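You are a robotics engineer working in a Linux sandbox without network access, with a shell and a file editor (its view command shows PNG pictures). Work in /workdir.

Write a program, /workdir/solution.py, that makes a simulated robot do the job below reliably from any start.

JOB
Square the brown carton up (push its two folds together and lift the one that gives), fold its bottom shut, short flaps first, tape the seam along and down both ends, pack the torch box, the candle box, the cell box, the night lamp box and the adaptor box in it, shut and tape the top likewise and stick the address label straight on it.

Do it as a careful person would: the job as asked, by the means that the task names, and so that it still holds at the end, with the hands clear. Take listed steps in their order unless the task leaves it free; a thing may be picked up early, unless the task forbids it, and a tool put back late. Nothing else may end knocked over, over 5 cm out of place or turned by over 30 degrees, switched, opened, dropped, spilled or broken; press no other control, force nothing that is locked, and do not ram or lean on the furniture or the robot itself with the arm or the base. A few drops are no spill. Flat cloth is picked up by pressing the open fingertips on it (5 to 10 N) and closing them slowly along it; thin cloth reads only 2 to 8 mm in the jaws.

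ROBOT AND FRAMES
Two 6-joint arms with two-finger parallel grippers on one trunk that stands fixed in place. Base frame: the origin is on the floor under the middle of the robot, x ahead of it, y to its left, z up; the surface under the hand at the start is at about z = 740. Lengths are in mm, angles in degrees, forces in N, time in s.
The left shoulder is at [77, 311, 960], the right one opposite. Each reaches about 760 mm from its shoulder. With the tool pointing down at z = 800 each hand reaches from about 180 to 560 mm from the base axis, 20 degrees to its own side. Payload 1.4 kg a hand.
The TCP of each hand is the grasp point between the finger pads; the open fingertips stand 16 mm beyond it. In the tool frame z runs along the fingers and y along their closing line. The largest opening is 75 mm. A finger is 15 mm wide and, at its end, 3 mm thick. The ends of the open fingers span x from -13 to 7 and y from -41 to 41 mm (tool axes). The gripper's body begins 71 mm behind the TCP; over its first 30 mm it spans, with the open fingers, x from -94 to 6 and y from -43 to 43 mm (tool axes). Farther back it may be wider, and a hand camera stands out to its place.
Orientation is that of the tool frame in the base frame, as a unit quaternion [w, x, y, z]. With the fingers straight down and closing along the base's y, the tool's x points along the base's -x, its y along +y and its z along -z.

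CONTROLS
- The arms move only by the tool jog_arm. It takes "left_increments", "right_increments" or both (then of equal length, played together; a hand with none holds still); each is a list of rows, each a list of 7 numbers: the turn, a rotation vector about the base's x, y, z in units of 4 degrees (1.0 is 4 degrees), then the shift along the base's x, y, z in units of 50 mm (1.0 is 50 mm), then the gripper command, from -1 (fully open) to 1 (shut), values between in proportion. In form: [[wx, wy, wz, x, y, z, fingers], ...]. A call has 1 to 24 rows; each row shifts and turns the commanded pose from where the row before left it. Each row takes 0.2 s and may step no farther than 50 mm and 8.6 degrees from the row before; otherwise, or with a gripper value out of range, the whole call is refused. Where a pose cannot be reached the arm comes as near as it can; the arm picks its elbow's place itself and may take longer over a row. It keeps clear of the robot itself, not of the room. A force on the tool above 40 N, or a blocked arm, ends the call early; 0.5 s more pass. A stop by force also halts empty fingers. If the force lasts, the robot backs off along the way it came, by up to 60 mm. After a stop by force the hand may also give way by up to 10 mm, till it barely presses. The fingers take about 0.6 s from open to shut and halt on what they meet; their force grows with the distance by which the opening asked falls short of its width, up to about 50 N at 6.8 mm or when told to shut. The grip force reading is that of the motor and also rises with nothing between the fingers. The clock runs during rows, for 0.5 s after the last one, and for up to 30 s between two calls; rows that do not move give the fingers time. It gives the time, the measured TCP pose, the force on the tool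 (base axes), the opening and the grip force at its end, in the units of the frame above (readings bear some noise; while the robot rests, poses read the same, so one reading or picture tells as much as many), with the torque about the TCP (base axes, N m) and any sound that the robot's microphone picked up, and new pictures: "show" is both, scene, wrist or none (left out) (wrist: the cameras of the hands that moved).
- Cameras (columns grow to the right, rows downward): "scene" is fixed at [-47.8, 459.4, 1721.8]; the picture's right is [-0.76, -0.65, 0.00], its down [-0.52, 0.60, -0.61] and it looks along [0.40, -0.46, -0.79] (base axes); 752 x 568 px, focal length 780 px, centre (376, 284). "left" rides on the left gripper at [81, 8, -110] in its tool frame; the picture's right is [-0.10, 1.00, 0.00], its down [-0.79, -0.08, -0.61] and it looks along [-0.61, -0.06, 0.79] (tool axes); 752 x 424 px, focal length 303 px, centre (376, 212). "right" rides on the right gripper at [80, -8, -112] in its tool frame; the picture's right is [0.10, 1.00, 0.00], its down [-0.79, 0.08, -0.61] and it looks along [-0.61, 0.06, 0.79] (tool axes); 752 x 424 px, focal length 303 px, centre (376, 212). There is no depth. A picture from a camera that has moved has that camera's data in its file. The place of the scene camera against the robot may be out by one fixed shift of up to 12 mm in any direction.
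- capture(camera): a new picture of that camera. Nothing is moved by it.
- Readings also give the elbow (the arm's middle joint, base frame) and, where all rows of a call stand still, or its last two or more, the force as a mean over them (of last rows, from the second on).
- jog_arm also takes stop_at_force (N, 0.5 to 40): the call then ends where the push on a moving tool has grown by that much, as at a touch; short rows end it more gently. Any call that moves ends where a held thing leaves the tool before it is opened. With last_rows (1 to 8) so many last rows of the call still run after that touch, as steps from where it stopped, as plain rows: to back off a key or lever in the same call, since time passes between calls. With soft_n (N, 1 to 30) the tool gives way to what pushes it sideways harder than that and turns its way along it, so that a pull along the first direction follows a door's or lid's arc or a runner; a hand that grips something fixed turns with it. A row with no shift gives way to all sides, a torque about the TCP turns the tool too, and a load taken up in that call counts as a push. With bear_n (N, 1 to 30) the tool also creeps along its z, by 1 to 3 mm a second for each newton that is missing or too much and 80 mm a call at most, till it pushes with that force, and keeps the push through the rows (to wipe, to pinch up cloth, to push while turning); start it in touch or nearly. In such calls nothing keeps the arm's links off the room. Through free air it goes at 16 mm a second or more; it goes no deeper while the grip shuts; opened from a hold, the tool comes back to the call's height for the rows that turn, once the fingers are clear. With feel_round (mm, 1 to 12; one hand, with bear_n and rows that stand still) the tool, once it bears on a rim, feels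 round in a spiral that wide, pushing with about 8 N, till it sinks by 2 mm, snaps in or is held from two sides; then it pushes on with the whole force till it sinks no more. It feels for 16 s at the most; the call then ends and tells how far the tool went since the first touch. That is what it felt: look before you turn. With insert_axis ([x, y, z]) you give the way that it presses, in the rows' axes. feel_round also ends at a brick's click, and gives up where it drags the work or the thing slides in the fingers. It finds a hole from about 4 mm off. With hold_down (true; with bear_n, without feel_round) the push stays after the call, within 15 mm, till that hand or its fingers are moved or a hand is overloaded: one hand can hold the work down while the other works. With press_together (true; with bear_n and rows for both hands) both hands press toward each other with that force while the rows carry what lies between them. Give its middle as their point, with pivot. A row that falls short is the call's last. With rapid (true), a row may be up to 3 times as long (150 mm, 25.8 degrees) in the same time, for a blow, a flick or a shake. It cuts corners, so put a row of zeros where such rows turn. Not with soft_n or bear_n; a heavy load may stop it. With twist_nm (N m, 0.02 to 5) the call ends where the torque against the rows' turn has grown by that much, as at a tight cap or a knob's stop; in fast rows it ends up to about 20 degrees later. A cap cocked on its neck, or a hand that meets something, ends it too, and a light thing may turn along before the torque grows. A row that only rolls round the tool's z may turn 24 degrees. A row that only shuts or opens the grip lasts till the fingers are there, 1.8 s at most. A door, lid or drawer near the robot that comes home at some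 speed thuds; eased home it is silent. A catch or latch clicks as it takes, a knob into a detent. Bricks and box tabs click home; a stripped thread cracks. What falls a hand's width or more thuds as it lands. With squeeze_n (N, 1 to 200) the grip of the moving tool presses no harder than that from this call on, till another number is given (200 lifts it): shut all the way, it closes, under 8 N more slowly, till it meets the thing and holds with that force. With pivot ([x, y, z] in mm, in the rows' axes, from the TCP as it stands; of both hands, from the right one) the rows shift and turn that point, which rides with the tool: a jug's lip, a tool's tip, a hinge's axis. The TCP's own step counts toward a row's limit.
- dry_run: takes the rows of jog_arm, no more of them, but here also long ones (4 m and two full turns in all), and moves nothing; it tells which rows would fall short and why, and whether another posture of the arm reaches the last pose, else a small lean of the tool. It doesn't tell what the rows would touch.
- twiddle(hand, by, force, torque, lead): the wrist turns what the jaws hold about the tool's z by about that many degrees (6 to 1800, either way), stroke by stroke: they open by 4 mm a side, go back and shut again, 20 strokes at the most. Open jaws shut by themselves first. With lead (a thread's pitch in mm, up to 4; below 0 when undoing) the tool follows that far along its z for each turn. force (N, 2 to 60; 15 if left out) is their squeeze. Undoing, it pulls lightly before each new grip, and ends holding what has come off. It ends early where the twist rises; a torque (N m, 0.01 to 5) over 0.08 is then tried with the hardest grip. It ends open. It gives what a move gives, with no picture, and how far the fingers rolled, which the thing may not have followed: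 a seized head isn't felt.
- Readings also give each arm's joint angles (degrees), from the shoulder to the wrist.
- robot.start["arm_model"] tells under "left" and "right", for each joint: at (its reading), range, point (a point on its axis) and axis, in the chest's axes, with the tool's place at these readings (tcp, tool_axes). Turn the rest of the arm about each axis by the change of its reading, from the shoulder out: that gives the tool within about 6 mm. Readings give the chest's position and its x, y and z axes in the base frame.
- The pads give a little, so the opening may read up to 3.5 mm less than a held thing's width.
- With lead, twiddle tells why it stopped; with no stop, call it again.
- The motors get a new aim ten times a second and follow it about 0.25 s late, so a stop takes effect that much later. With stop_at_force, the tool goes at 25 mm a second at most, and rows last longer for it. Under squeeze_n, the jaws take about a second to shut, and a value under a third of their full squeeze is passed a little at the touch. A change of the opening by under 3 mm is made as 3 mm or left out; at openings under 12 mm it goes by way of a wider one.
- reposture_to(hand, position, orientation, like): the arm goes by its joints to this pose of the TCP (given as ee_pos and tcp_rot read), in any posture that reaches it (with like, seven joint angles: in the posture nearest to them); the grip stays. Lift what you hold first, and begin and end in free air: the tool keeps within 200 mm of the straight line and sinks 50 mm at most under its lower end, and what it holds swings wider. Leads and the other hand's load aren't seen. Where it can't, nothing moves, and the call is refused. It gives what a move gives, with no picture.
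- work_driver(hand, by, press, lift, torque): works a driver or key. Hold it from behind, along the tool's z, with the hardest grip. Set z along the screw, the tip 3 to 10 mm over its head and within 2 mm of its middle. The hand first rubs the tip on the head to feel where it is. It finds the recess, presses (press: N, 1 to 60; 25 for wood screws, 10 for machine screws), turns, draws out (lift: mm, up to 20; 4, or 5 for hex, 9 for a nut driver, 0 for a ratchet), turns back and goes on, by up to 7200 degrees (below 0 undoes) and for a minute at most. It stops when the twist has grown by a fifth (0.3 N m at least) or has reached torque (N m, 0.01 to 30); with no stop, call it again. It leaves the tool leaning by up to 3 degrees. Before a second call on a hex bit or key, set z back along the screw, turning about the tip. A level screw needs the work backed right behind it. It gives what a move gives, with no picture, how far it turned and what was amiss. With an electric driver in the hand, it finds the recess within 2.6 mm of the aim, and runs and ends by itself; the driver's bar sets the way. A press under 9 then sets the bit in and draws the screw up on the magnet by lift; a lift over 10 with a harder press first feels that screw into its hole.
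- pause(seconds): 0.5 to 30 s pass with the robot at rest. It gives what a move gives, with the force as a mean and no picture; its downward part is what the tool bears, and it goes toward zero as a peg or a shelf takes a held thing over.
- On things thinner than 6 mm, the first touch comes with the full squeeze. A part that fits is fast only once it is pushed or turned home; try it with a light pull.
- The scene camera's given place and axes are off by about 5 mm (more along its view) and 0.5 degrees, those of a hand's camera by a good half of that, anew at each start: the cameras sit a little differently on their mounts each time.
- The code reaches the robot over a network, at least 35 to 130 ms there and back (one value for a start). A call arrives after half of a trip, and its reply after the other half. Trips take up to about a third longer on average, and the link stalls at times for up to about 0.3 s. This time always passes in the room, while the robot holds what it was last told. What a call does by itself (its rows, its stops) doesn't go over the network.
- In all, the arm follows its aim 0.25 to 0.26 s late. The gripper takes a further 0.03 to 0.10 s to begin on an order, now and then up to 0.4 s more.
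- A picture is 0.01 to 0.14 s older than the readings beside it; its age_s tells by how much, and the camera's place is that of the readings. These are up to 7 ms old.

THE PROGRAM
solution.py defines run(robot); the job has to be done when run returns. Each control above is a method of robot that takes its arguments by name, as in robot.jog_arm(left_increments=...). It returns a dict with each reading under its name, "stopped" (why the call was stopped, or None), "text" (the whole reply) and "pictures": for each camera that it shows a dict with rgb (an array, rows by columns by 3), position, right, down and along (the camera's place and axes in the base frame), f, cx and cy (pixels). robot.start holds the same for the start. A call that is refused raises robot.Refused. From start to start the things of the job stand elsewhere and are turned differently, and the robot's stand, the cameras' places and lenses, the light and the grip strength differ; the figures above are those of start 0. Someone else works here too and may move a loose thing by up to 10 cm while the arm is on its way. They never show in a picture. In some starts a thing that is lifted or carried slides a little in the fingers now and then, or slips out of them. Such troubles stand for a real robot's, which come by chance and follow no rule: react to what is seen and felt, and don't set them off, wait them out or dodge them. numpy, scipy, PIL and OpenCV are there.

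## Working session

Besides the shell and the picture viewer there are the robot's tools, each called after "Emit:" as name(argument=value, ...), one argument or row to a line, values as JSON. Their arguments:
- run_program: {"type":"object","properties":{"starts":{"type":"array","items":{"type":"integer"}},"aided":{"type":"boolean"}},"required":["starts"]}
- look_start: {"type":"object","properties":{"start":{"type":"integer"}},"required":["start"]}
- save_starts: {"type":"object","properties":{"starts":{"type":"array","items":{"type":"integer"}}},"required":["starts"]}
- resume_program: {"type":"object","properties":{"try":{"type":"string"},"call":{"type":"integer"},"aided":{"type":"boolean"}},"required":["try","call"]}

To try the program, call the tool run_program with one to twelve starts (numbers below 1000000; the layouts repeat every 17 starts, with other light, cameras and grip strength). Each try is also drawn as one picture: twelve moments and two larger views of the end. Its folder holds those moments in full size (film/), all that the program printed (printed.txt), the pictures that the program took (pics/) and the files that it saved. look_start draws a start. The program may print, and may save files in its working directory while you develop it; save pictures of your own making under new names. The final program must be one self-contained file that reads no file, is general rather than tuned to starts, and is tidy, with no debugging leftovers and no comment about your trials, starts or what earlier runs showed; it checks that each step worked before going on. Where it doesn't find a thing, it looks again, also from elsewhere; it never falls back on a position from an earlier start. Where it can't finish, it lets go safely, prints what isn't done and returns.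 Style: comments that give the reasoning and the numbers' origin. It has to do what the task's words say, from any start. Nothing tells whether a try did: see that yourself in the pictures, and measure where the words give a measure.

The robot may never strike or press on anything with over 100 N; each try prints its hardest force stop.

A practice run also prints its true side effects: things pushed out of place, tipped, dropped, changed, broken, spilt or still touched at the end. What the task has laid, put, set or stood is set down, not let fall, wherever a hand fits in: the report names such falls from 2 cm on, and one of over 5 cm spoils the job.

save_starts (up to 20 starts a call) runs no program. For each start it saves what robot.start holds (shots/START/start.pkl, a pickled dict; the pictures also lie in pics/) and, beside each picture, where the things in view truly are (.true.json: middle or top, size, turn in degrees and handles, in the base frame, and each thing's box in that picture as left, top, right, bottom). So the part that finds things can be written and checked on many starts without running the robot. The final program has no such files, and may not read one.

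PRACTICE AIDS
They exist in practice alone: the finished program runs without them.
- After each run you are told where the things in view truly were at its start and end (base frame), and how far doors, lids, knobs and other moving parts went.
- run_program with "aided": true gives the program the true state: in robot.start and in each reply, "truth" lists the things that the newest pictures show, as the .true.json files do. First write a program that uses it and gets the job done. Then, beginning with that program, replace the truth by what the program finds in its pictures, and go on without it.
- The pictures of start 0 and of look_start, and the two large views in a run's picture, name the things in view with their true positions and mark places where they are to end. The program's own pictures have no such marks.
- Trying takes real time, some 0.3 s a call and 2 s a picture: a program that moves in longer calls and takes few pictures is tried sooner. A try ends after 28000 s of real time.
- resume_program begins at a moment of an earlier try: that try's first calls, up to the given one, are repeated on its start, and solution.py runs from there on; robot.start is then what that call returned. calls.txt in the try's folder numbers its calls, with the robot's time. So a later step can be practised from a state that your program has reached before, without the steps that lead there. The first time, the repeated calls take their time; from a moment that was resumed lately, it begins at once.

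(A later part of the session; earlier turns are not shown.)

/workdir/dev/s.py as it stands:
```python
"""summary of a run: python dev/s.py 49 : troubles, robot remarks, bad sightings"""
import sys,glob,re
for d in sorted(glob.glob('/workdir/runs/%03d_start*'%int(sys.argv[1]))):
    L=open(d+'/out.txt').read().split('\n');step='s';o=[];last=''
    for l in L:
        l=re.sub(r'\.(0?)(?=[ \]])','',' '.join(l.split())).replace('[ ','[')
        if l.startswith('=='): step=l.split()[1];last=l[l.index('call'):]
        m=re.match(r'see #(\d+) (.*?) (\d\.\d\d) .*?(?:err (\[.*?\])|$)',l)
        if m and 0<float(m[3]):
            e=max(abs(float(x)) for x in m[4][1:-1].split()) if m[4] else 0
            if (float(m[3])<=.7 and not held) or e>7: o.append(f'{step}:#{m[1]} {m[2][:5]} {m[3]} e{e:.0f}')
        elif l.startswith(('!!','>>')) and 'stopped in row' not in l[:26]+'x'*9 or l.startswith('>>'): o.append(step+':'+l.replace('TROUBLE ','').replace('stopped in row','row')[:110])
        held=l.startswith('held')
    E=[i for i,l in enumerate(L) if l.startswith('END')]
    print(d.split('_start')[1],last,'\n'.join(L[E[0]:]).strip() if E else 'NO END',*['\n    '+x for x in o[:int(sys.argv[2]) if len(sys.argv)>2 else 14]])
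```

```bash
cd /workdir; python dev/s.py 49
```

```text
18 call 826 t=1287 cpu=152 END 10 folding its top: no room to fold the flaps 
    s:#43 table 0.60 e0 
    0:>> 121 stopped (left hand): the force on the tool passed its limit at 45 N (the readings are from after the st 
    0:>> 175 row 4 (right hand): the force on the tool passed its limit at 40 N (the readings are from after the sto 
    0:>> 182 left hand out of reach, approached as far as the arm can: row 3 (row 3: joint 4 at its end (1 is at the 
    1:>> 265 row 5 (right hand): the held thing left the tool; the commanded pose is now the measured one 
    1:#276 carto 0.55 e5 
    3:#358 gun 0.97 e8 
    3:>> 365 row 7 (right hand): the held thing left the tool; the commanded pose is now the measured one 
    3:#375 gun 0.93 e8 
    3:#378 gun 0.87 e9 
    3:>> 424 right hand out of reach, approached as far as the arm can: row 8 (row 8: the arm would meet the other a 
    3:>> 426 the left upper arm leant on something, up to 4 N 
    3:>> 427 the left upper arm leant on something, up to 5 N 
    3:>> 428 the left upper arm leant on something, up to 6 N
22 call 43 t=60 cpu=12 END 0 squaring the carton: stopped in row 4 (right hand): the force on the tool passed its limit at 40 N (the readings are from after the stop); the commanded pose is now the measured one 
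    0:>> 66 row 4 (right hand): the force on the tool passed its limit at 40 N (the readings are from after the stop 
    0:>> 98 row 4 (right hand): the force on the tool passed its limit at 40 N (the readings are from after the stop 
    0:>> 111 left hand out of reach, approached as far as the arm can: row 3 (row 3: joint 4 at its end (1 is at the 
    0:>> 161 row 4 (right hand): the force on the tool passed its limit at 40 N (the readings are from after the sto
31 call 181 t=293 cpu=32 END 2 folding its bottom: the carton can't be found 
    s:#43 table 0.69 e0 
    0:#52 candl 0.69 e1 
    0:!! the candle box is not where it was 
    2:!! a bottom flap sprang open again 
    2:>> 269 row 5 (right hand): the held thing left the tool; the commanded pose is now the measured one 
    2:#282 carto 0.61 e118 
    2:#287 carto 0.56 e127 
    2:#292 carto 0.58 e22 
    2:#297 carto 0.54 e96 
    2:!! the carton can't be found
33 call 130 t=213 cpu=19 END 2 folding its bottom: the carton can't be found 
    2:!! a bottom flap sprang open again 
    2:#228 carto 0.24 e312 
    2:#233 carto 0.20 e406 
    2:#238 carto 0.44 e485 
    2:#244 carto 0.45 e685 
    2:!! the carton can't be found 
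    2:>> 247 heard: thud 
    2:#255 carto 0.29 e54 
    2:#260 carto 0.38 e7 
    2:#265 carto 0.35 e14 
    2:#270 carto 0.37 e23 
    2:!! the carton can't be found
```

```bash
cd /workdir; wc -l src/*; python dev/s.py 49 30 | cut -c1-220 | head -150
```

```text
   130 src/a_geometry.py
   126 src/b_arm.py
   173 src/c_motion.py
   191 src/d_things.py
   188 src/e_plan.py
   289 src/f_vision.py
   219 src/g_watch.py
   555 src/h_carton.py
   249 src/i_tape.py
   164 src/j_pack.py
    60 src/k_label.py
    52 src/z_run.py
  2396 total
18 call 826 t=1287 cpu=152 END 10 folding its top: no room to fold the flaps 
    s:#43 table 0.60 e0 
    0:>> 121 stopped (left hand): the force on the tool passed its limit at 45 N (the readings are from after the st 
    0:>> 175 row 4 (right hand): the force on the tool passed its limit at 40 N (the readings are from after the sto 
    0:>> 182 left hand out of reach, approached as far as the arm can: row 3 (row 3: joint 4 at its end (1 is at the 
    1:>> 265 row 5 (right hand): the held thing left the tool; the commanded pose is now the measured one 
    1:#276 carto 0.55 e5 
    3:#358 gun 0.97 e8 
    3:>> 365 row 7 (right hand): the held thing left the tool; the commanded pose is now the measured one 
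    3:#375 gun 0.93 e8 
    3:#378 gun 0.87 e9 
    3:>> 424 right hand out of reach, approached as far as the arm can: row 8 (row 8: the arm would meet the other a 
    3:>> 426 the left upper arm leant on something, up to 4 N 
    3:>> 427 the left upper arm leant on something, up to 5 N 
    3:>> 428 the left upper arm leant on something, up to 6 N 
    3:>> 429 the left upper arm leant on something, up to 4 N 
    3:>> 430 the left upper arm leant on something, up to 9 N 
    3:>> 431 the left upper arm leant on something, up to 8 N 
    3:>> 432 the left upper arm leant on something, up to 10 N 
    3:>> 433 the left upper arm leant on something, up to 7 N 
    3:>> 434 the left upper arm leant on something, up to 6 N 
    3:>> 435 the left upper arm leant on something, up to 11 N 
    3:>> 436 the left upper arm leant on something, up to 11 N 
    3:>> 450 right hand out of reach, approached as far as the arm can: row 1 (row 1: the arm would meet the other a 
    3:>> REFUSED 451 reposture_to it found no way there; nothing moved 
    3:!! the tape has a gap 
    3:#472 gun 0.85 e9 
    4:#564 carto 0.47 e13 
    5:#592 torch 0.69 e78 
    5:#595 torch 0.45 e58 
    5:#598 torch 0.58 e39
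22 call 43 t=60 cpu=12 END 0 squaring the carton: stopped in row 4 (right hand): the force on the tool passed its limit at 40 N (the readings are from after the stop); the commanded pose is now the measured one 
    0:>> 66 row 4 (right hand): the force on the tool passed its limit at 40 N (the readings are from after the stop 
    0:>> 98 row 4 (right hand): the force on the tool passed its limit at 40 N (the readings are from after the stop 
    0:>> 111 left hand out of reach, approached as far as the arm can: row 3 (row 3: joint 4 at its end (1 is at the 
    0:>> 161 row 4 (right hand): the force on the tool passed its limit at 40 N (the readings are from after the sto
31 call 181 t=293 cpu=32 END 2 folding its bottom: the carton can't be found 
    s:#43 table 0.69 e0 
    0:#52 candl 0.69 e1 
    0:!! the candle box is not where it was 
    2:!! a bottom flap sprang open again 
    2:>> 269 row 5 (right hand): the held thing left the tool; the commanded pose is now the measured one 
    2:#282 carto 0.61 e118 
    2:#287 carto 0.56 e127 
    2:#292 carto 0.58 e22 
    2:#297 carto 0.54 e96 
    2:!! the carton can't be found
33 call 130 t=213 cpu=19 END 2 folding its bottom: the carton can't be found 
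    2:!! a bottom flap sprang open again 
    2:#228 carto 0.24 e312 
    2:#233 carto 0.20 e406 
    2:#238 carto 0.44 e485 
    2:#244 carto 0.45 e685 
    2:!! the carton can't be found 
    2:>> 247 heard: thud 
    2:#255 carto 0.29 e54 
    2:#260 carto 0.38 e7 
    2:#265 carto 0.35 e14 
    2:#270 carto 0.37 e23 
    2:!! the carton can't be found
```

```bash
cd /workdir; cat src/h_*
```

```text
# ---------------------------------------------------------------------------------------------
# Squaring the carton up. It lies flat on one long wall. The hands push its two folds together,
# and the right one lifts its fold as that gives. Dead flat, the folds are in line and only jam;
# so it is first opened a little with the left hand on the ledge that shows of the lower layer.
# A row is the left hand's (lean, tilt, place) and the right one's (pitch, place).
# ---------------------------------------------------------------------------------------------

LEDGE = -(DEPTH / 2 + FLAP)     # where the lower long flap ends, 4 mm beyond the short one on it
CAGE = 29.5, 51.0               # how far from the fold the fingertips lie on its two walls
AJAR = 7.0                      # from this angle on, the folds give to a push
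CRACKED = 36.0                  # any wider, and the upper layer meets the hand on the ledge
WALL_STOP = 135.0               # creases spring back by a third, so from here to square
# 20 N let the table's friction take the other hand's push. The tips' sloping end would slide off
# the ledge without a push ahead.
PINNING = vec(4, 0, -20)
SQUARING_BOUNDS = {False: ((17, -35, -20, -10, -42), (24, 15, 35, 45, 20)),     # flat
                   True: ((-15, -25, 0, -10, -42), (45, 25, 0, 45, 20))}        # ajar


def pin(bed, row, ahead, height):
    attitude = bed @ ry(-row[..., 0]) @ rx(row[..., 1]) @ rz(-90) @ DOWN
    return touching(attitude, place(bed, vec(LEDGE + ahead, row[..., 2], height)), DOWNWARD)


def chock(bed, row, angle, out=0, height=0):
    """Shut fingertips on the table, against the lower fold. They lean away as its wall rises."""
    attitude = bed @ rx(-max(0, angle - 58)) @ ry(-row[..., 0]) @ rz(row[..., 1]) @ DOWN
    return touching(attitude, place(bed, vec(row[..., 4], LENGTH / 2 + 9 + out, height)), DOWNWARD)


def cage_width(angle):
    """The fingers open with the fold; held still, they would wedge on it."""
    return min(norm(vec(CAGE[1] - CAGE[0] * cos(max(angle, 55)), CAGE[0] * sin(max(angle, 55)))), FULL_OPENING)


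def cage(bed, row, angle, out=0):
    """The lower finger lies on the rising wall, the upper one on the wall that it lifts."""
    pitch, along, steep = row[..., 3], row[..., 4], max(angle, 55)
    lean = atan2(CAGE[0] * sin(steep), CAGE[1] - CAGE[0] * cos(steep))
    point = vec(along, CAGE[0] * cos(steep) - LENGTH / 2 - (WIDTH + out) * cos(angle),
                max(0, 2 * CARD + (WIDTH + out) * sin(angle) - CAGE[0] * sin(steep)))
    spot = vec(10 * np.tanh(pitch / 5) - 3, -cage_width(angle) / 2, TIP)
    return bed @ shift(point) @ rx(lean) @ ry(-pitch) @ DOWN @ shift(-spot), spot


def crowding(bot, balls):
    """The risk for a carton that takes up these balls. A box only costs the work of moving it."""
    return nearness(gaps(balls, bot.blocks("carton", *BOXES) + BODY).min(-1), 4) + sum(
        0.15 * above(-gaps(balls, bot.things[name].blocks()).min(-1), -12, 6) for name in BOXES if name in bot.things)


def make_room(bot, balls):
    for name in BOXES:
        if name in bot.things and gaps(balls, bot.things[name].blocks()).min() < 3:
            move_box(bot, name, balls)


def sweep(carton):
    """Balls that fill what the carton takes up while it is squared, in the frame of its bed."""
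    return np.vstack([fill(carton.lying(np.eye(4), angle).blocks(), spacing)
                      for angle, spacing in ((2, 60), (45, 250), (90, 250), (WALL_STOP, 250))]
                     + [vec(np.linspace(LEDGE, -LEDGE, 7), LENGTH / 2 + 25, 35, 15)])    # the leaning wall's foot


def squaring_risk(bot, bed, start, rows):
    others, ajar = bot.blocks("carton"), start > AJAR
    best, play = ((0, 0, 0, 0, -15), (25, 25, 1, 20, 25)) if ajar else ((17, 0, 20, 0, -35), (2, 15, 20, 20, 20))
    total = 0.02 * (((rows[:, :5] - best) / play) ** 2).sum(-1)
    for angle in (start, 50, 100, WALL_STOP) if ajar else (start, 25):
        tools, openings = {"right": cage(bed, rows, angle, 22 * (angle == start))[0]}, {"left": 0, "right": cage_width(angle)}
        if angle <= 100:
            tools["left"] = (chock(bed, rows, angle) if ajar else pin(bed, rows, -12 * (angle == start), CARD))[0]
        walls = [(bed @ pose, half) for pose, half in bot.things["carton"].lying(np.eye(4), angle).blocks()]
        pushes = {"left": (PINNING / (1 + (ajar or angle == start)), vec(0, 0, TIP))}
        total = total + 0.7 * bot.risk(tools, openings, others, walls, alone=angle > 100, pushes=pushes)
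    # Afterwards a hand has to get at the flaps, between them and the robot's deck.
    total = total + (not ajar) * nearness(place(bed, (LEDGE, 0, 0))[..., 0] - 242, 10)
    return total + nearness(bot.table_margin(place_all(bed, vec(LEDGE - 12, (-20, 40), 0))), 5)


def slide_carton(bot, goal):
    """Draw the flat carton over the table with the fingertips of both hands pressed on it."""
    carton, others = bot.things["carton"], bot.blocks("carton")
    bed = carton.bed()

    def touches(rows, share):
        found = {}
        for hand, row in zip(HANDS, np.split(rows, 2, -1)):
            frame = between(bed, goal, share) @ shift(row[..., 0], -WIDTH / 2 - 120 * MIRROR[hand], 3 * CARD)
            found[hand] = touching(frame @ rz(row[..., 1]) @ ry(-row[..., 2]) @ DOWN, origin(frame), DOWNWARD, 40)
        return found

    def tools(rows, share, height=0):
        return {hand: raised(height) @ pose for hand, (pose, _) in touches(rows, share).items()}

    def risk(rows):
        return (sum(bot.risk(tools(rows, share), 40, others) for share in (0, 1))
                + 0.03 * ((rows / ((50, 200, 20) * 2)) ** 2).sum(-1))

    rows = choose(risk, (-40, -110, -10) * 2, (90, 110, 35) * 2, "slide the carton", 500, 9)
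    for hand, tool in tools(rows, 0, 30).items():
        bot.travel(hand, tool, opening=40)
    ways = {hand: unit(origin(tools(rows, 1)[hand] - tools(rows, 0)[hand])) for hand in HANDS}
    for share, force in ((0, 0), (0, 8), (0.5, 8), (1, 8), (1, 3)):
        drag = 0.4 * (share > 0)    # the friction of card on the table
        bot.move(tools(rows, share), {hand: (force * (DOWNWARD + drag * ways[hand]), spot)
                                      for hand, (_, spot) in touches(rows, share).items()}, 60)
    bot.move(tools(rows, 1, 40), speed=150)
    bot.things["carton"] = carton.lying(goal, carton.corner)


def look_at_lying(bot):
    carton = bot.things["carton"]
    guesses = [carton.lying(carton.bed(), angle) for angle in (2, 20, 40, 60, 85)]
    return bot.look("carton", HANDS, carton_freedom(15, 0, 0), guesses)


def plan_squaring(bot):
    """The hands' row for the carton where it lies, after sliding it if they have no room there."""
    for bearable in (0.5, 0.9, 1.5, None):
        carton = look_at_lying(bot)
        bed, (low, high) = carton.bed(), SQUARING_BOUNDS[carton.corner > AJAR]

        def beds(rows):
            return bed @ shift(rows[..., 5], rows[..., 6], 0) @ rz(rows[..., 7])

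        def risk(rows):
            return (squaring_risk(bot, beds(rows), 2, rows) + 0.05 * norm(rows[:, 5:] / (60, 60, 15))
                    + crowding(bot, move_balls(beds(rows), sweep(carton))))

        here = partial(squaring_risk, bot, bed, carton.corner)
        if carton.corner > AJAR:
            break
        stay = not bearable or least(here, low, high)[0] + crowding(bot, move_balls(bed, sweep(carton))) < bearable
        goal = bed if stay else beds(choose(risk, low + (-140, -140, -30), high + (140, 140, 30), "square up", 600, 10))
        # Boxes are easier to get at now than when the carton stands next to them.
        make_room(bot, np.vstack([move_balls(goal, sweep(carton)), work_place(bot, Carton(np.eye(4)))[1]]))
        if stay:
            break
        slide_carton(bot, goal)
    return choose(here, low, high, "square up")


def pin_ledge(bot, bed, row):
    """Feel for the table, slide in until the upper layer stops the fingertips, and go down.
    How far down they get tells what they are on. Gives how far ahead they are."""
    def feel(ahead, force):
        pose, spot = pin(bed, row, ahead, 0)
        bot.move({"left": pose}, {"left": (rotate(bed, force), spot)}, 40)
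        return place(inverse(bed) @ bot.arm["left"].pose, spot) - (LEDGE, 0, 0)

    bot.settle({"left": pin(bed, row, -12, 8)[0]}, 2.5)
    table, height, edge = feel(-12, (0, 0, -8))[2], 7.0, 0.0
    for _ in range(3):
        bot.move({"left": pin(bed, row, edge - 10, table + height + 3)[0]}, speed=40)
        bot.settle({"left": pin(bed, row, edge - 8, table + height)[0]}, 1.0)
        bot.move({"left": pin(bed, row, edge + 3, table + height)[0]}, speed=20)
        log("  slid", place(inverse(bed) @ bot.arm["left"].pose, pin(bed, row, 0, 0)[1]))  # DEBUG
        reached, _, level = feel(edge + 5, (0.7, 0, -8)) - (0, 0, table)
        log("  pin", table, height, reached, level); peek(bot, "left")  # DEBUG
        if 1.4 < level < 5.2:
            return reached
        bot.move({"left": pin(bed, row, reached, table + 14)[0]}, speed=40)
        height, edge = (height - 2.5, edge) if level > CARD else (height + 2, reached + 5)
    raise Trouble("the lower layer could not be pinned")


def raise_fold(bot, row, angles, inward, left_hand=None):
    """Lift the caged fold through these angles, while the left hand does what `left_hand` gives
    for each: a pose and a push. False if the fold has slipped from the fingers."""
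    carton = bot.things["carton"]
    bed = carton.bed()
    for angle in angles:
        pose, spot = cage(bed, row, angle)
        bot.arm["right"].opening = cage_width(angle - 5)
        # 2.5 N along the arc bend the creases; the push down the wall keeps the fold in the fingers.
        poses, pushes = {"right": pose}, {"right": (rotate(bed @ rx(-angle), (0, inward(angle), 2.5)), spot)}
        if left_hand:
            poses["left"], pushes["left"] = left_hand(angle)
        done = bot.move(poses, pushes, 50)
        bot.things["carton"] = carton.lying(bed, angle)
        astray = rotate(inverse(bed @ rx(-angle)), place(bot.arm["right"].pose, spot) - place(pose, spot))
        log("  ", round(angle), astray.round(), bot.arm["right"].width); angle == angles[-1] and peek(bot)  # DEBUG
        if astray[1] > 18 or not done:
            return False
    return True


def meet_fold(bot, row, push):
    carton = bot.things["carton"]
    bed = carton.bed()
    bot.fingers("right", cage_width(carton.corner), squeeze=14, rows=1)     # so that the fold can open them
    bot.move({"right": raised(6) @ cage(bed, row, carton.corner, 22)[0]})
    for out in (20, 0):
        pose, spot = cage(bed, row, carton.corner, out)
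        bot.move({"right": pose}, {"right": (rotate(bed, push * (1, out == 0, 1)), spot)}, 50)


def leave_fold(bot, row, kept):
    """Let the walls spring back to the share of their angle that they keep, and take the hand off."""
    carton = bot.things["carton"]
    bed, rest = carton.bed(), kept * carton.corner
    bot.move({"right": [cage(bed, row, angle, 6)[0] for angle in np.linspace(carton.corner, rest - 4, 5)[1:]]
              + [raised(up) @ cage(bed, row, rest - 4, out)[0] for out, up in ((25, 0), (42, 3), (48, 25))]})
    bot.things["carton"] = carton.lying(bed, rest)


def crack_open(bot, row):
    bed = bot.things["carton"].bed()
    ahead = pin_ledge(bot, bed, row)
    pose, spot = pin(bed, row, ahead, CARD)
    bot.move({"left": pose}, {"left": (rotate(bed, PINNING), spot)}, 60)
    meet_fold(bot, row, vec(0, 3.5, -3))    # along the table, for the fold is only 5 mm off it
    if raise_fold(bot, row, (13, 25, CRACKED), lambda angle: 2.5):
        bot.wait(5)
    leave_fold(bot, row, 0.38)
    bot.move({"left": [pin(bed, row, ahead - 2, 8)[0], pin(bed, row, -15, 16)[0], pin(bed, row, -22, 70)[0]]})


def push_open(bot, row):
    bed, start = bot.things["carton"].bed(), bot.things["carton"].corner

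    def inward(angle):
        """At first the push has to point below the other fold, or the carton only tips. Once the
        wall is upright, it presses the carton on the table and frees the left hand."""
        return np.interp(angle, (25, 45, 75, 100, 112, WALL_STOP), (9, 6, 6, 12, 9, 3.5))

    def chocking(angle):
        pose, spot = chock(bed, row, angle)
        return pose, (rotate(bed, (0, -0.6 * inward(angle) * cos(angle), -10)), spot)

    bot.settle({"left": chock(bed, row, start, 0, 6)[0]}, 2)
    bot.press("left", chock(bed, row, start), 10)
    meet_fold(bot, row, vec(0, 4, 0))
    steps = np.linspace(start, 100, int(abs(100 - start) / 13) + 2)[1:]
    upright = raise_fold(bot, row, steps, inward, chocking)
    angle = bot.things["carton"].corner
    bot.move({"left": [chock(bed, row, angle, 6, 8)[0], chock(bed, row, angle, 25, 50)[0]]})
    bot.rest("left")
    if upright and raise_fold(bot, row, (112, 124, WALL_STOP), inward):
        bot.wait(8)
    leave_fold(bot, row, 0.68 if upright else 0.5)


def square_up(bot, attempt):
    for _ in range(3):
        row = plan_squaring(bot)
        bed, start = bot.things["carton"].bed(), bot.things["carton"].corner
        bot.travel("right", raised(45) @ cage(bed, row, start, 24)[0], opening=cage_width(start))
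        bot.travel("left", (chock(bed, row, start, 8, 45) if start > AJAR else pin(bed, row, -18, 30))[0], opening=0)
        bot.confirm_carton()
        (push_open if start > AJAR else crack_open)(bot, row)
        if bot.things["carton"].corner > 70 and look_at_lying(bot).corner > 80:
            return
    raise Trouble("the carton does not stay square")


# ---------------------------------------------------------------------------------------------
# Moving and turning the squared carton.
# ---------------------------------------------------------------------------------------------


def grounded(carton, pose):
    """The pose, raised or lowered until the carton just touches the table."""
    return raised(TABLE - corners(carton.but(pose=pose).blocks())[..., 2].min(-1)) @ pose


def carry_carton(bot, goals):
    """Pinch one of the upper flaps and set the carton down at one of the goals. If no hand
    can turn a lying carton that far, it is stood up where it is."""
    carton, others = bot.things["carton"], bot.blocks("carton")
    shape = carton.but(pose=np.eye(4))
    rim = fill(shape.blocks(), 110)

    def way(goal, row, share):
        lift = row[..., 3] * min(1, 8 * share, 8 - 8 * share)
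        return raised(lift) @ grounded(carton, between(carton.pose, goal, share))

    def pinch(side, row, out=0, slant=0):
        return (shape.flap(side) @ shift(CARD / 2, row[..., 0], FLAP - 10) @ ry(slant) @ rx(row[..., 1])
                @ rz(90 + 180 * np.round(row[..., 2])) @ raised(out) @ DOWN)

    def risk(hand, side, goal, rows):
        total = 0.02 * ((rows / (100, 60, 100, 50, 15)) ** 2).sum(-1)
        for share, out in ((0, 42), (0, 0), (0.2, 0), (0.45, 0), (0.8, 0), (1, 0), (1, 42)):
            at = carton.but(pose=way(goal, rows, share))
            tool = at.pose @ pinch(side, rows, out, rows[:, 4] * (share == 0))
            total = total + 0.5 * bot.risk({hand: tool}, 36 * (share in (0, 1)), others + at.blocks([(side, UPPER)]),
                                           [at.panel(side, UPPER)], alone=True)
            if 0 < share < 1:
                total = total + nearness(gaps(move_balls(at.pose, rim), others + BODY).min(-1), 5)
        return total

    bounds = (-65, -70, 0, 14, 0), (65, 70, 1, 100, 22)
    heights = np.array([origin(carton.flap(side))[2] for side in range(4)])
    options = [(0, goal) for goal in goals]
    if abs(carton.pose[2, 2]) < 0.5:
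        hinge = unit(np.cross(carton.pose[:3, 2], goals[0][:3, 2]))
        options.append((0.7, Thing(carton.pose, []).varied(np.r_[0, 0, 0, 90 * hinge]).pose))
    _, hand, side, goal = min(((cost + least(partial(risk, hand, side, goal), *bounds, 120, 3)[0], hand, side, goal)
                               for cost, goal in options for hand in HANDS
                               for side in np.flatnonzero(heights > heights.max() - 20)), key=lambda o: o[0])
    row = choose(partial(risk, hand, side, goal), *bounds, "carry the carton")
    log("  by", hand, side)  # DEBUG
    bot.rest(OTHER[hand])
    bot.travel(hand, carton.pose @ pinch(side, row, 45, row[4]), opening=45)
    bot.confirm_carton()
    bot.settle({hand: carton.pose @ pinch(side, row, 0, row[4])}, 3)
    if bot.fingers(hand, 0) < 0.5:
        raise Trouble("the flap was missed")
    try:
        bot.move({hand: [way(goal, row, share) @ pinch(side, row) for share in np.linspace(0.2, 0.88, 7)]}, speed=120)
        bot.move({hand: raised(8) @ way(goal, row, 1) @ pinch(side, row)}, learn=0.9)
        bot.move({hand: raised(-2) @ way(goal, row, 1) @ pinch(side, row)}, speed=40)
    finally:
        carton.pose = grounded(carton, bot.arm[hand].pose @ inverse(pinch(side, row)))
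    bot.fingers(hand, 36)
    carton.pose = grounded(carton, goal)
    bot.move({hand: carton.pose @ pinch(side, row, 50)}, speed=150)


def tip_over(bot):
    """Lay the carton on its far wall. A finger of each hand presses on a long wall; between these
    two points the carton swings as they lift its near end over the far one."""
    carton, others = bot.things["carton"], bot.blocks("carton")
    start, foot = carton.pose, shift(LENGTH / 2, 0, LEDGE)

    def way(angle, lift=0):
        return raised(lift) @ start @ shift(-TIP_BACK * min(angle / 65, 1), 0, 0) @ foot @ ry(angle) @ inverse(foot)

    def touch(hand, row, angle, lift=0, out=0):
        side, flipped = -MIRROR[hand], np.round(row[..., 3])
        spot = vec(0, side * (1 - 2 * flipped) * FULL_OPENING / 2, TIP)     # the outer finger's pad
        attitude = (shift(-origin(start)) @ start @ ry(row[..., 0] + row[..., 2] * angle / 90)
                    @ rx(-side * row[..., 1]) @ rz(180 * flipped) @ DOWN)
        point = place(way(angle, lift), (20 - LENGTH / 2, side * (WIDTH / 2 + CARD + out), 15))
        return shift(point) @ attitude @ shift(-spot), spot

    def risk(rows):
        total = 0.1 * ((rows[:, [1, 5]] / 30) ** 2 + (rows[:, [2, 6]] / 90 - 1) ** 2).mean(-1)
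        for angle in (0, 45, 90):
            tools = {hand: touch(hand, r, angle, 0, 12)[0] for hand, r in zip(HANDS, np.split(rows, 2, -1))}
            total = total + 0.5 * bot.risk(tools, FULL_OPENING, others + carton.but(pose=way(angle)).blocks())
        return total

    rows = choose(risk, (-80, 10, 0, 0) * 2, (0, 45, 90, 1) * 2, "turn the carton over", 900, 14)
    rows = dict(zip(HANDS, np.split(rows, 2)))

    def poses(*steps):
        return {hand: [touch(hand, row, *step)[0] for step in steps] for hand, row in rows.items()}

    bot.rest("right")
    for hand, (pose,) in poses((0, 30, 20)).items():
        bot.travel(hand, pose, opening=FULL_OPENING)
    bot.confirm_carton()
    bot.settle({hand: pose for hand, (pose,) in poses((0, 0, 10)).items()}, 2.5)
    # The pads bear the carton's 1.1 N at a squeeze of 4 N; under more the soft wrists buckle.
    for steps, borne, speed in (([(0, 0)], 0, 40), ([(10, 0), (20, 0)], 0.3, 40),
                                ([(35, 5), (50, 10), (65, 10)], 0.5, 80), ([(75, 0), (90, -3)], 0, 50)):
        bot.move(poses(*steps), {hand: (rotate(start, (0, 4 * MIRROR[hand], borne)), touch(hand, row, 0)[1])
                                 for hand, row in rows.items()}, speed)
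    bot.move(poses((90, 0, 15), (90, 0, 28)))
    bot.things["carton"] = carton.but(pose=way(90))
    if bot.look("carton", HANDS, carton_freedom(3, 2), [carton]).pose[2, 2] > 0.5:
        raise Trouble("the carton did not tip over")


def bring_to_work(bot):
    """Carry the empty carton to its work place, if it isn't there. It is the same both ways round."""
    for _ in range(3):
        carton = bot.things["carton"]
        if carton.pose[2, 2] > 0.5 and carton.pose[0, 0] - 0.6 * carton.pose[1, 0] < 0:
            carton.pose, carton.flaps = carton.pose @ rz(180), np.roll(carton.flaps, 2, 1)
        goal = cleared_place(bot, carton.but(pose=np.eye(4)))
        if carton.away_from(carton.but(pose=goal)) < 35:
            return
        carry_carton(bot, [goal, goal @ rz(180)])
        bot.look("carton", HANDS, carton_freedom())
    raise Trouble("the carton does not stand in its place")


def stand_up(bot, attempt):
    if attempt:
        bot.look("carton", HANDS, carton_freedom())
    bring_to_work(bot)


def turn_over(bot, attempt):
    if bot.look("carton", HANDS, carton_freedom(3, 2)).flaps[UPPER].min() > 45:
        if bot.things["carton"].pose[2, 2] > 0.5:
            tip_over(bot)
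        carton = bot.things["carton"]       # from here on its top flaps are the upper ones
        bot.things["carton"] = carton.but(pose=carton.pose @ ry(180), corner=180 - carton.corner,
                                          flaps=np.repeat([[0.0], [90.0]], 4, 1))
    bring_to_work(bot)


# ---------------------------------------------------------------------------------------------
# Folding flaps. A crease that is held for some seconds keeps 0.6 of its bend. A long flap jams
# on a short one that stands up by more than a few degrees.
# ---------------------------------------------------------------------------------------------

KEPT, OVERFOLD, SHUT = 0.58, 150.0, 89.0


class Pusher:
    """A hand that folds one flap to the angle `last`. Its fingers straddle the flap and the outer
    one pushes with its pad: on the slippery back of a finger, the tube would slide and fold flat.
    Above the flap they shut, and roll so that the palm fits between the other flaps. A row is the
    hand's lean, tilt and roll, each at first and at last, and its place along the flap. A first
    roll below 0 means the other finger."""

    def __init__(self, hand, carton, side, last, row):
        self.hand, self.carton, self.side, self.last, self.row = hand, carton, side, last, row
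        self.first, self.force = carton.flaps[UPPER, side], 4.0

    def flap(self, angle):
        return self.carton.flap(self.side, UPPER, angle)

    def opening(self, angle):
        return 34 * (angle <= 60)

    def touch(self, angle, out=0):
        row, flap, share = self.row, self.flap(angle), max(angle, 0) / self.last
        lean, tilt = (row[..., i] + (row[..., i + 1] - row[..., i]) * share for i in (0, 2))
        finger = np.sign(row[..., 4])
        roll = 78 * finger + row[..., 4] + row[..., 5] * np.interp(angle, (60, min(self.last, 115)), (0, 1))
        attitude = self.carton.wall(self.side) @ ry(lean) @ rx(tilt) @ rz(roll) @ DOWN
        # Near the flap's edge the push is light; later the tips keep further from slipping off it.
        lever = np.interp(angle, (0, 50, 80, 150), (62, 60, 54, 48))
        pose, spot = touching(attitude, place(flap, vec(CARD + out, row[..., 6], lever)), -flap[:3, 0])
        inward = vec(0, finger * self.opening(angle) / 2, 0)
        return pose @ shift(inward), spot - inward


def plan_pushers(bot, carton, sides, lasts, places=(0, 0), further=lambda pushers: 0):
    """A pusher for each hand, for two opposite flaps."""
    others, folding = bot.blocks("carton"), [(side, UPPER) for side in sides]

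    def pushers(rows):
        return [Pusher(hand, carton, *job) for hand, *job in zip(HANDS, sides, lasts, np.split(rows, 2, -1))]

    def risk(rows):
        both = pushers(rows)
        total = further(both) + 0.03 * ((rows / ((40, 90, 20, 40, 90, 120, 900) * 2)) ** 2).sum(-1)
        for stage in (-90, 60, 74, 105, 180)[:4 + (max(lasts) > 105)]:
            angles = np.clip(stage, [p.first for p in both], lasts)
            now, openings = carton.folded(sides, angles), {p.hand: p.opening(a) for p, a in zip(both, angles)}
            tools = {p.hand: p.touch(angle, 12 * (stage < 0))[0] for p, angle in zip(both, angles)}
            pushes = {p.hand: (-6 * now.flap(p.side)[:3, 0], vec(0, 0, TIP)) for p in both if stage > 0}
            total = total + bot.risk(tools, openings, others + now.blocks(folding), [now.panel(*f) for f in folding],
                                     pushes=pushes)
            for p in both:      # only the very tips are to touch, and the inner one not at all
                tool, flap = tools[p.hand], now.flap(p.side)
                fingers = hand_balls(openings[p.hand])[:FINGER_COUNT]
                shanks = move_balls(tool, fingers[fingers[:, 2] < -10])
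                total = total + nearness(gaps(shanks, [now.panel(p.side, UPPER)]).min(-1), 2)
                if not openings[p.hand]:
                    total = total + nearness(-tool[..., :3, 2] @ flap[:3, 0] - 0.1, 0.05)
                if stage == 74:     # the inner finger comes in over the flap's edge
                    total = total + nearness(np.sign(p.row[:, 4]) * (tool[..., :3, 1] @ flap[:3, 0]) + 0.05, 0.05)
        return total

    low, high = ([value for at in places for value in (*bounds, at + play)]
                 for bounds, play in (((-5, -25, -40, -40, -24, -100), -3), ((28, 50, 40, 40, 24, 100), 3)))
    return pushers(choose(risk, low, high, "fold the flaps", 900, 14))


def meet_flaps(bot, pushers):
    for p in pushers:
        bot.travel(p.hand, raised(35) @ p.touch(p.first, 12)[0], opening=p.opening(p.first))
    if len(pushers) == 2:
        bot.confirm_carton()
    bot.move({p.hand: p.touch(p.first, 12)[0] for p in pushers}, learn=0.9)
    bot.settle({p.hand: p.touch(p.first, 2)[0] for p in pushers}, 2.5)


def push_flaps(bot, pushers, angles, weight=2.0):
    """Fold in steps, pushing harder where a flap trails. While the push is still level, a little
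    `weight` on the flaps keeps the light carton from sliding."""
    for angle in [a for a in angles if a > min(p.first for p in pushers)]:
        touches = {p.hand: p.touch(angle) for p in pushers}
        down = np.interp(angle, (20, 50), (weight, 0))
        for p in pushers:
            bot.arm[p.hand].opening = p.opening(angle)
        bot.move({hand: pose for hand, (pose, _) in touches.items()},
                 {p.hand: (rotate(p.flap(angle), (-p.force, 0, -down)), touches[p.hand][1]) for p in pushers}, 60)
        for p in pushers:
            pose, spot = touches[p.hand]
            behind = rotate(inverse(p.flap(angle)), place(bot.arm[p.hand].pose, spot) - place(pose, spot))
            p.force = np.clip(p.force + 0.3 * behind[0], 2, 10)     # a hand gives by 0.3 N a mm
            bot.things["carton"].flaps[UPPER, p.side] = angle
            p.behind = behind  # DEBUG
        log("   ", angle, *[a for p in pushers for a in (p.hand[0], p.behind.round(), p.force)]); 18 < angle < 45 and peek(bot)  # DEBUG
    peek(bot)  # DEBUG


def leave_flaps(bot, pushers, rest):
    """Let the flaps spring back against the fingertips, and lift these off."""
    bot.move({p.hand: [p.touch((p.last + rest) / 2, 3)[0], p.touch(rest, 3)[0], raised(15) @ p.touch(rest, 15)[0] @ raised(-20)]
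              for p in pushers}, speed=100)
    bot.things["carton"].flaps[UPPER, [p.side for p in pushers]] = rest


def fold_bottom(bot, attempt):
    """Each pair of flaps is folded from both sides at once, so that the pushes cancel."""
    carton = bot.look("carton", HANDS, carton_freedom(flaps=15)) if attempt else bot.things["carton"]
    for sides, angles, enough in (((NEAR, FAR), (6, 20, 40, 60, 80, 100, 120, 135, OVERFOLD + 3 * attempt), 80),
                                  ((LEFT, RIGHT), (4, 12, 25, 42, 60, 72, 82, SHUT), 38)):
        if carton.flaps[UPPER, list(sides)].min() < enough:
            pushers = plan_pushers(bot, carton, sides, [angles[-1]] * 2)
            bot.rest("right")
            meet_flaps(bot, pushers)
            push_flaps(bot, pushers, angles + angles[-1:])
            bot.wait(7 + 5 * attempt)
            leave_flaps(bot, pushers, KEPT * angles[-1])
            carton = bot.look("carton", HANDS, carton_freedom(flaps=15), [carton.folded(sides, 0.7 * enough)])
            if carton.flaps[UPPER, list(sides)].min() < enough:
                raise Trouble("a bottom flap sprang open again")


def fold_top(bot, attempt):
    """The boxes lie under the far flap, so it can't be creased hard enough to stay down. The right
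    hand holds it until the left long flap lies on it. 25 N on a flap also hold the carton still."""
    carton = bot.look("carton", HANDS, carton_freedom(3, 15))
    long = plan_pushers(bot, carton.folded((NEAR, FAR), 90), (LEFT, RIGHT), (SHUT, SHUT), (-12, 10))

    def holding(short):
        held = {"right": short[1].touch(98)[0]}
        return sum(bot.risk({"left": long[0].touch(angle, out)[0], **held}, {"left": long[0].opening(angle), "right": 0}, [])
                   + bot.risk(held, 0, [carton.folded([LEFT], angle).panel(LEFT, UPPER)], alone=True)
                   for angle, out in ((0, 12), (60, 0), (SHUT, 0))) / 2

    short = plan_pushers(bot, carton, (NEAR, FAR), (OVERFOLD, 98), (20, -20), holding)
    bot.rest("right")
    meet_flaps(bot, short)
    push_flaps(bot, short, (6, 20, 40, 60, 80, 96), 1)
    for force in (12, 25):
        bot.press("right", short[1].touch(100), force)
    push_flaps(bot, short[:1], (112, 128, 140, OVERFOLD))
    bot.wait(6)
    leave_flaps(bot, short[:1], KEPT * OVERFOLD)
    meet_flaps(bot, long[:1])
    push_flaps(bot, long[:1], (4, 12, 25, 38, 50, 60, 74, 86), 0.5)
    for force in (11, 22):
        bot.press("left", long[0].touch(90), force)
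    leave_flaps(bot, short[1:], 86)
    meet_flaps(bot, long[1:])
    push_flaps(bot, long[1:], (4, 12, 25, 38, 50, 60, 74, SHUT), 0.5)
    bot.wait(6)
    leave_flaps(bot, long, KEPT * SHUT)
    if bot.look("carton", HANDS, carton_freedom(3, 15)).flaps[UPPER].min() < 38:
        raise Trouble("a top flap sprang open again")
```

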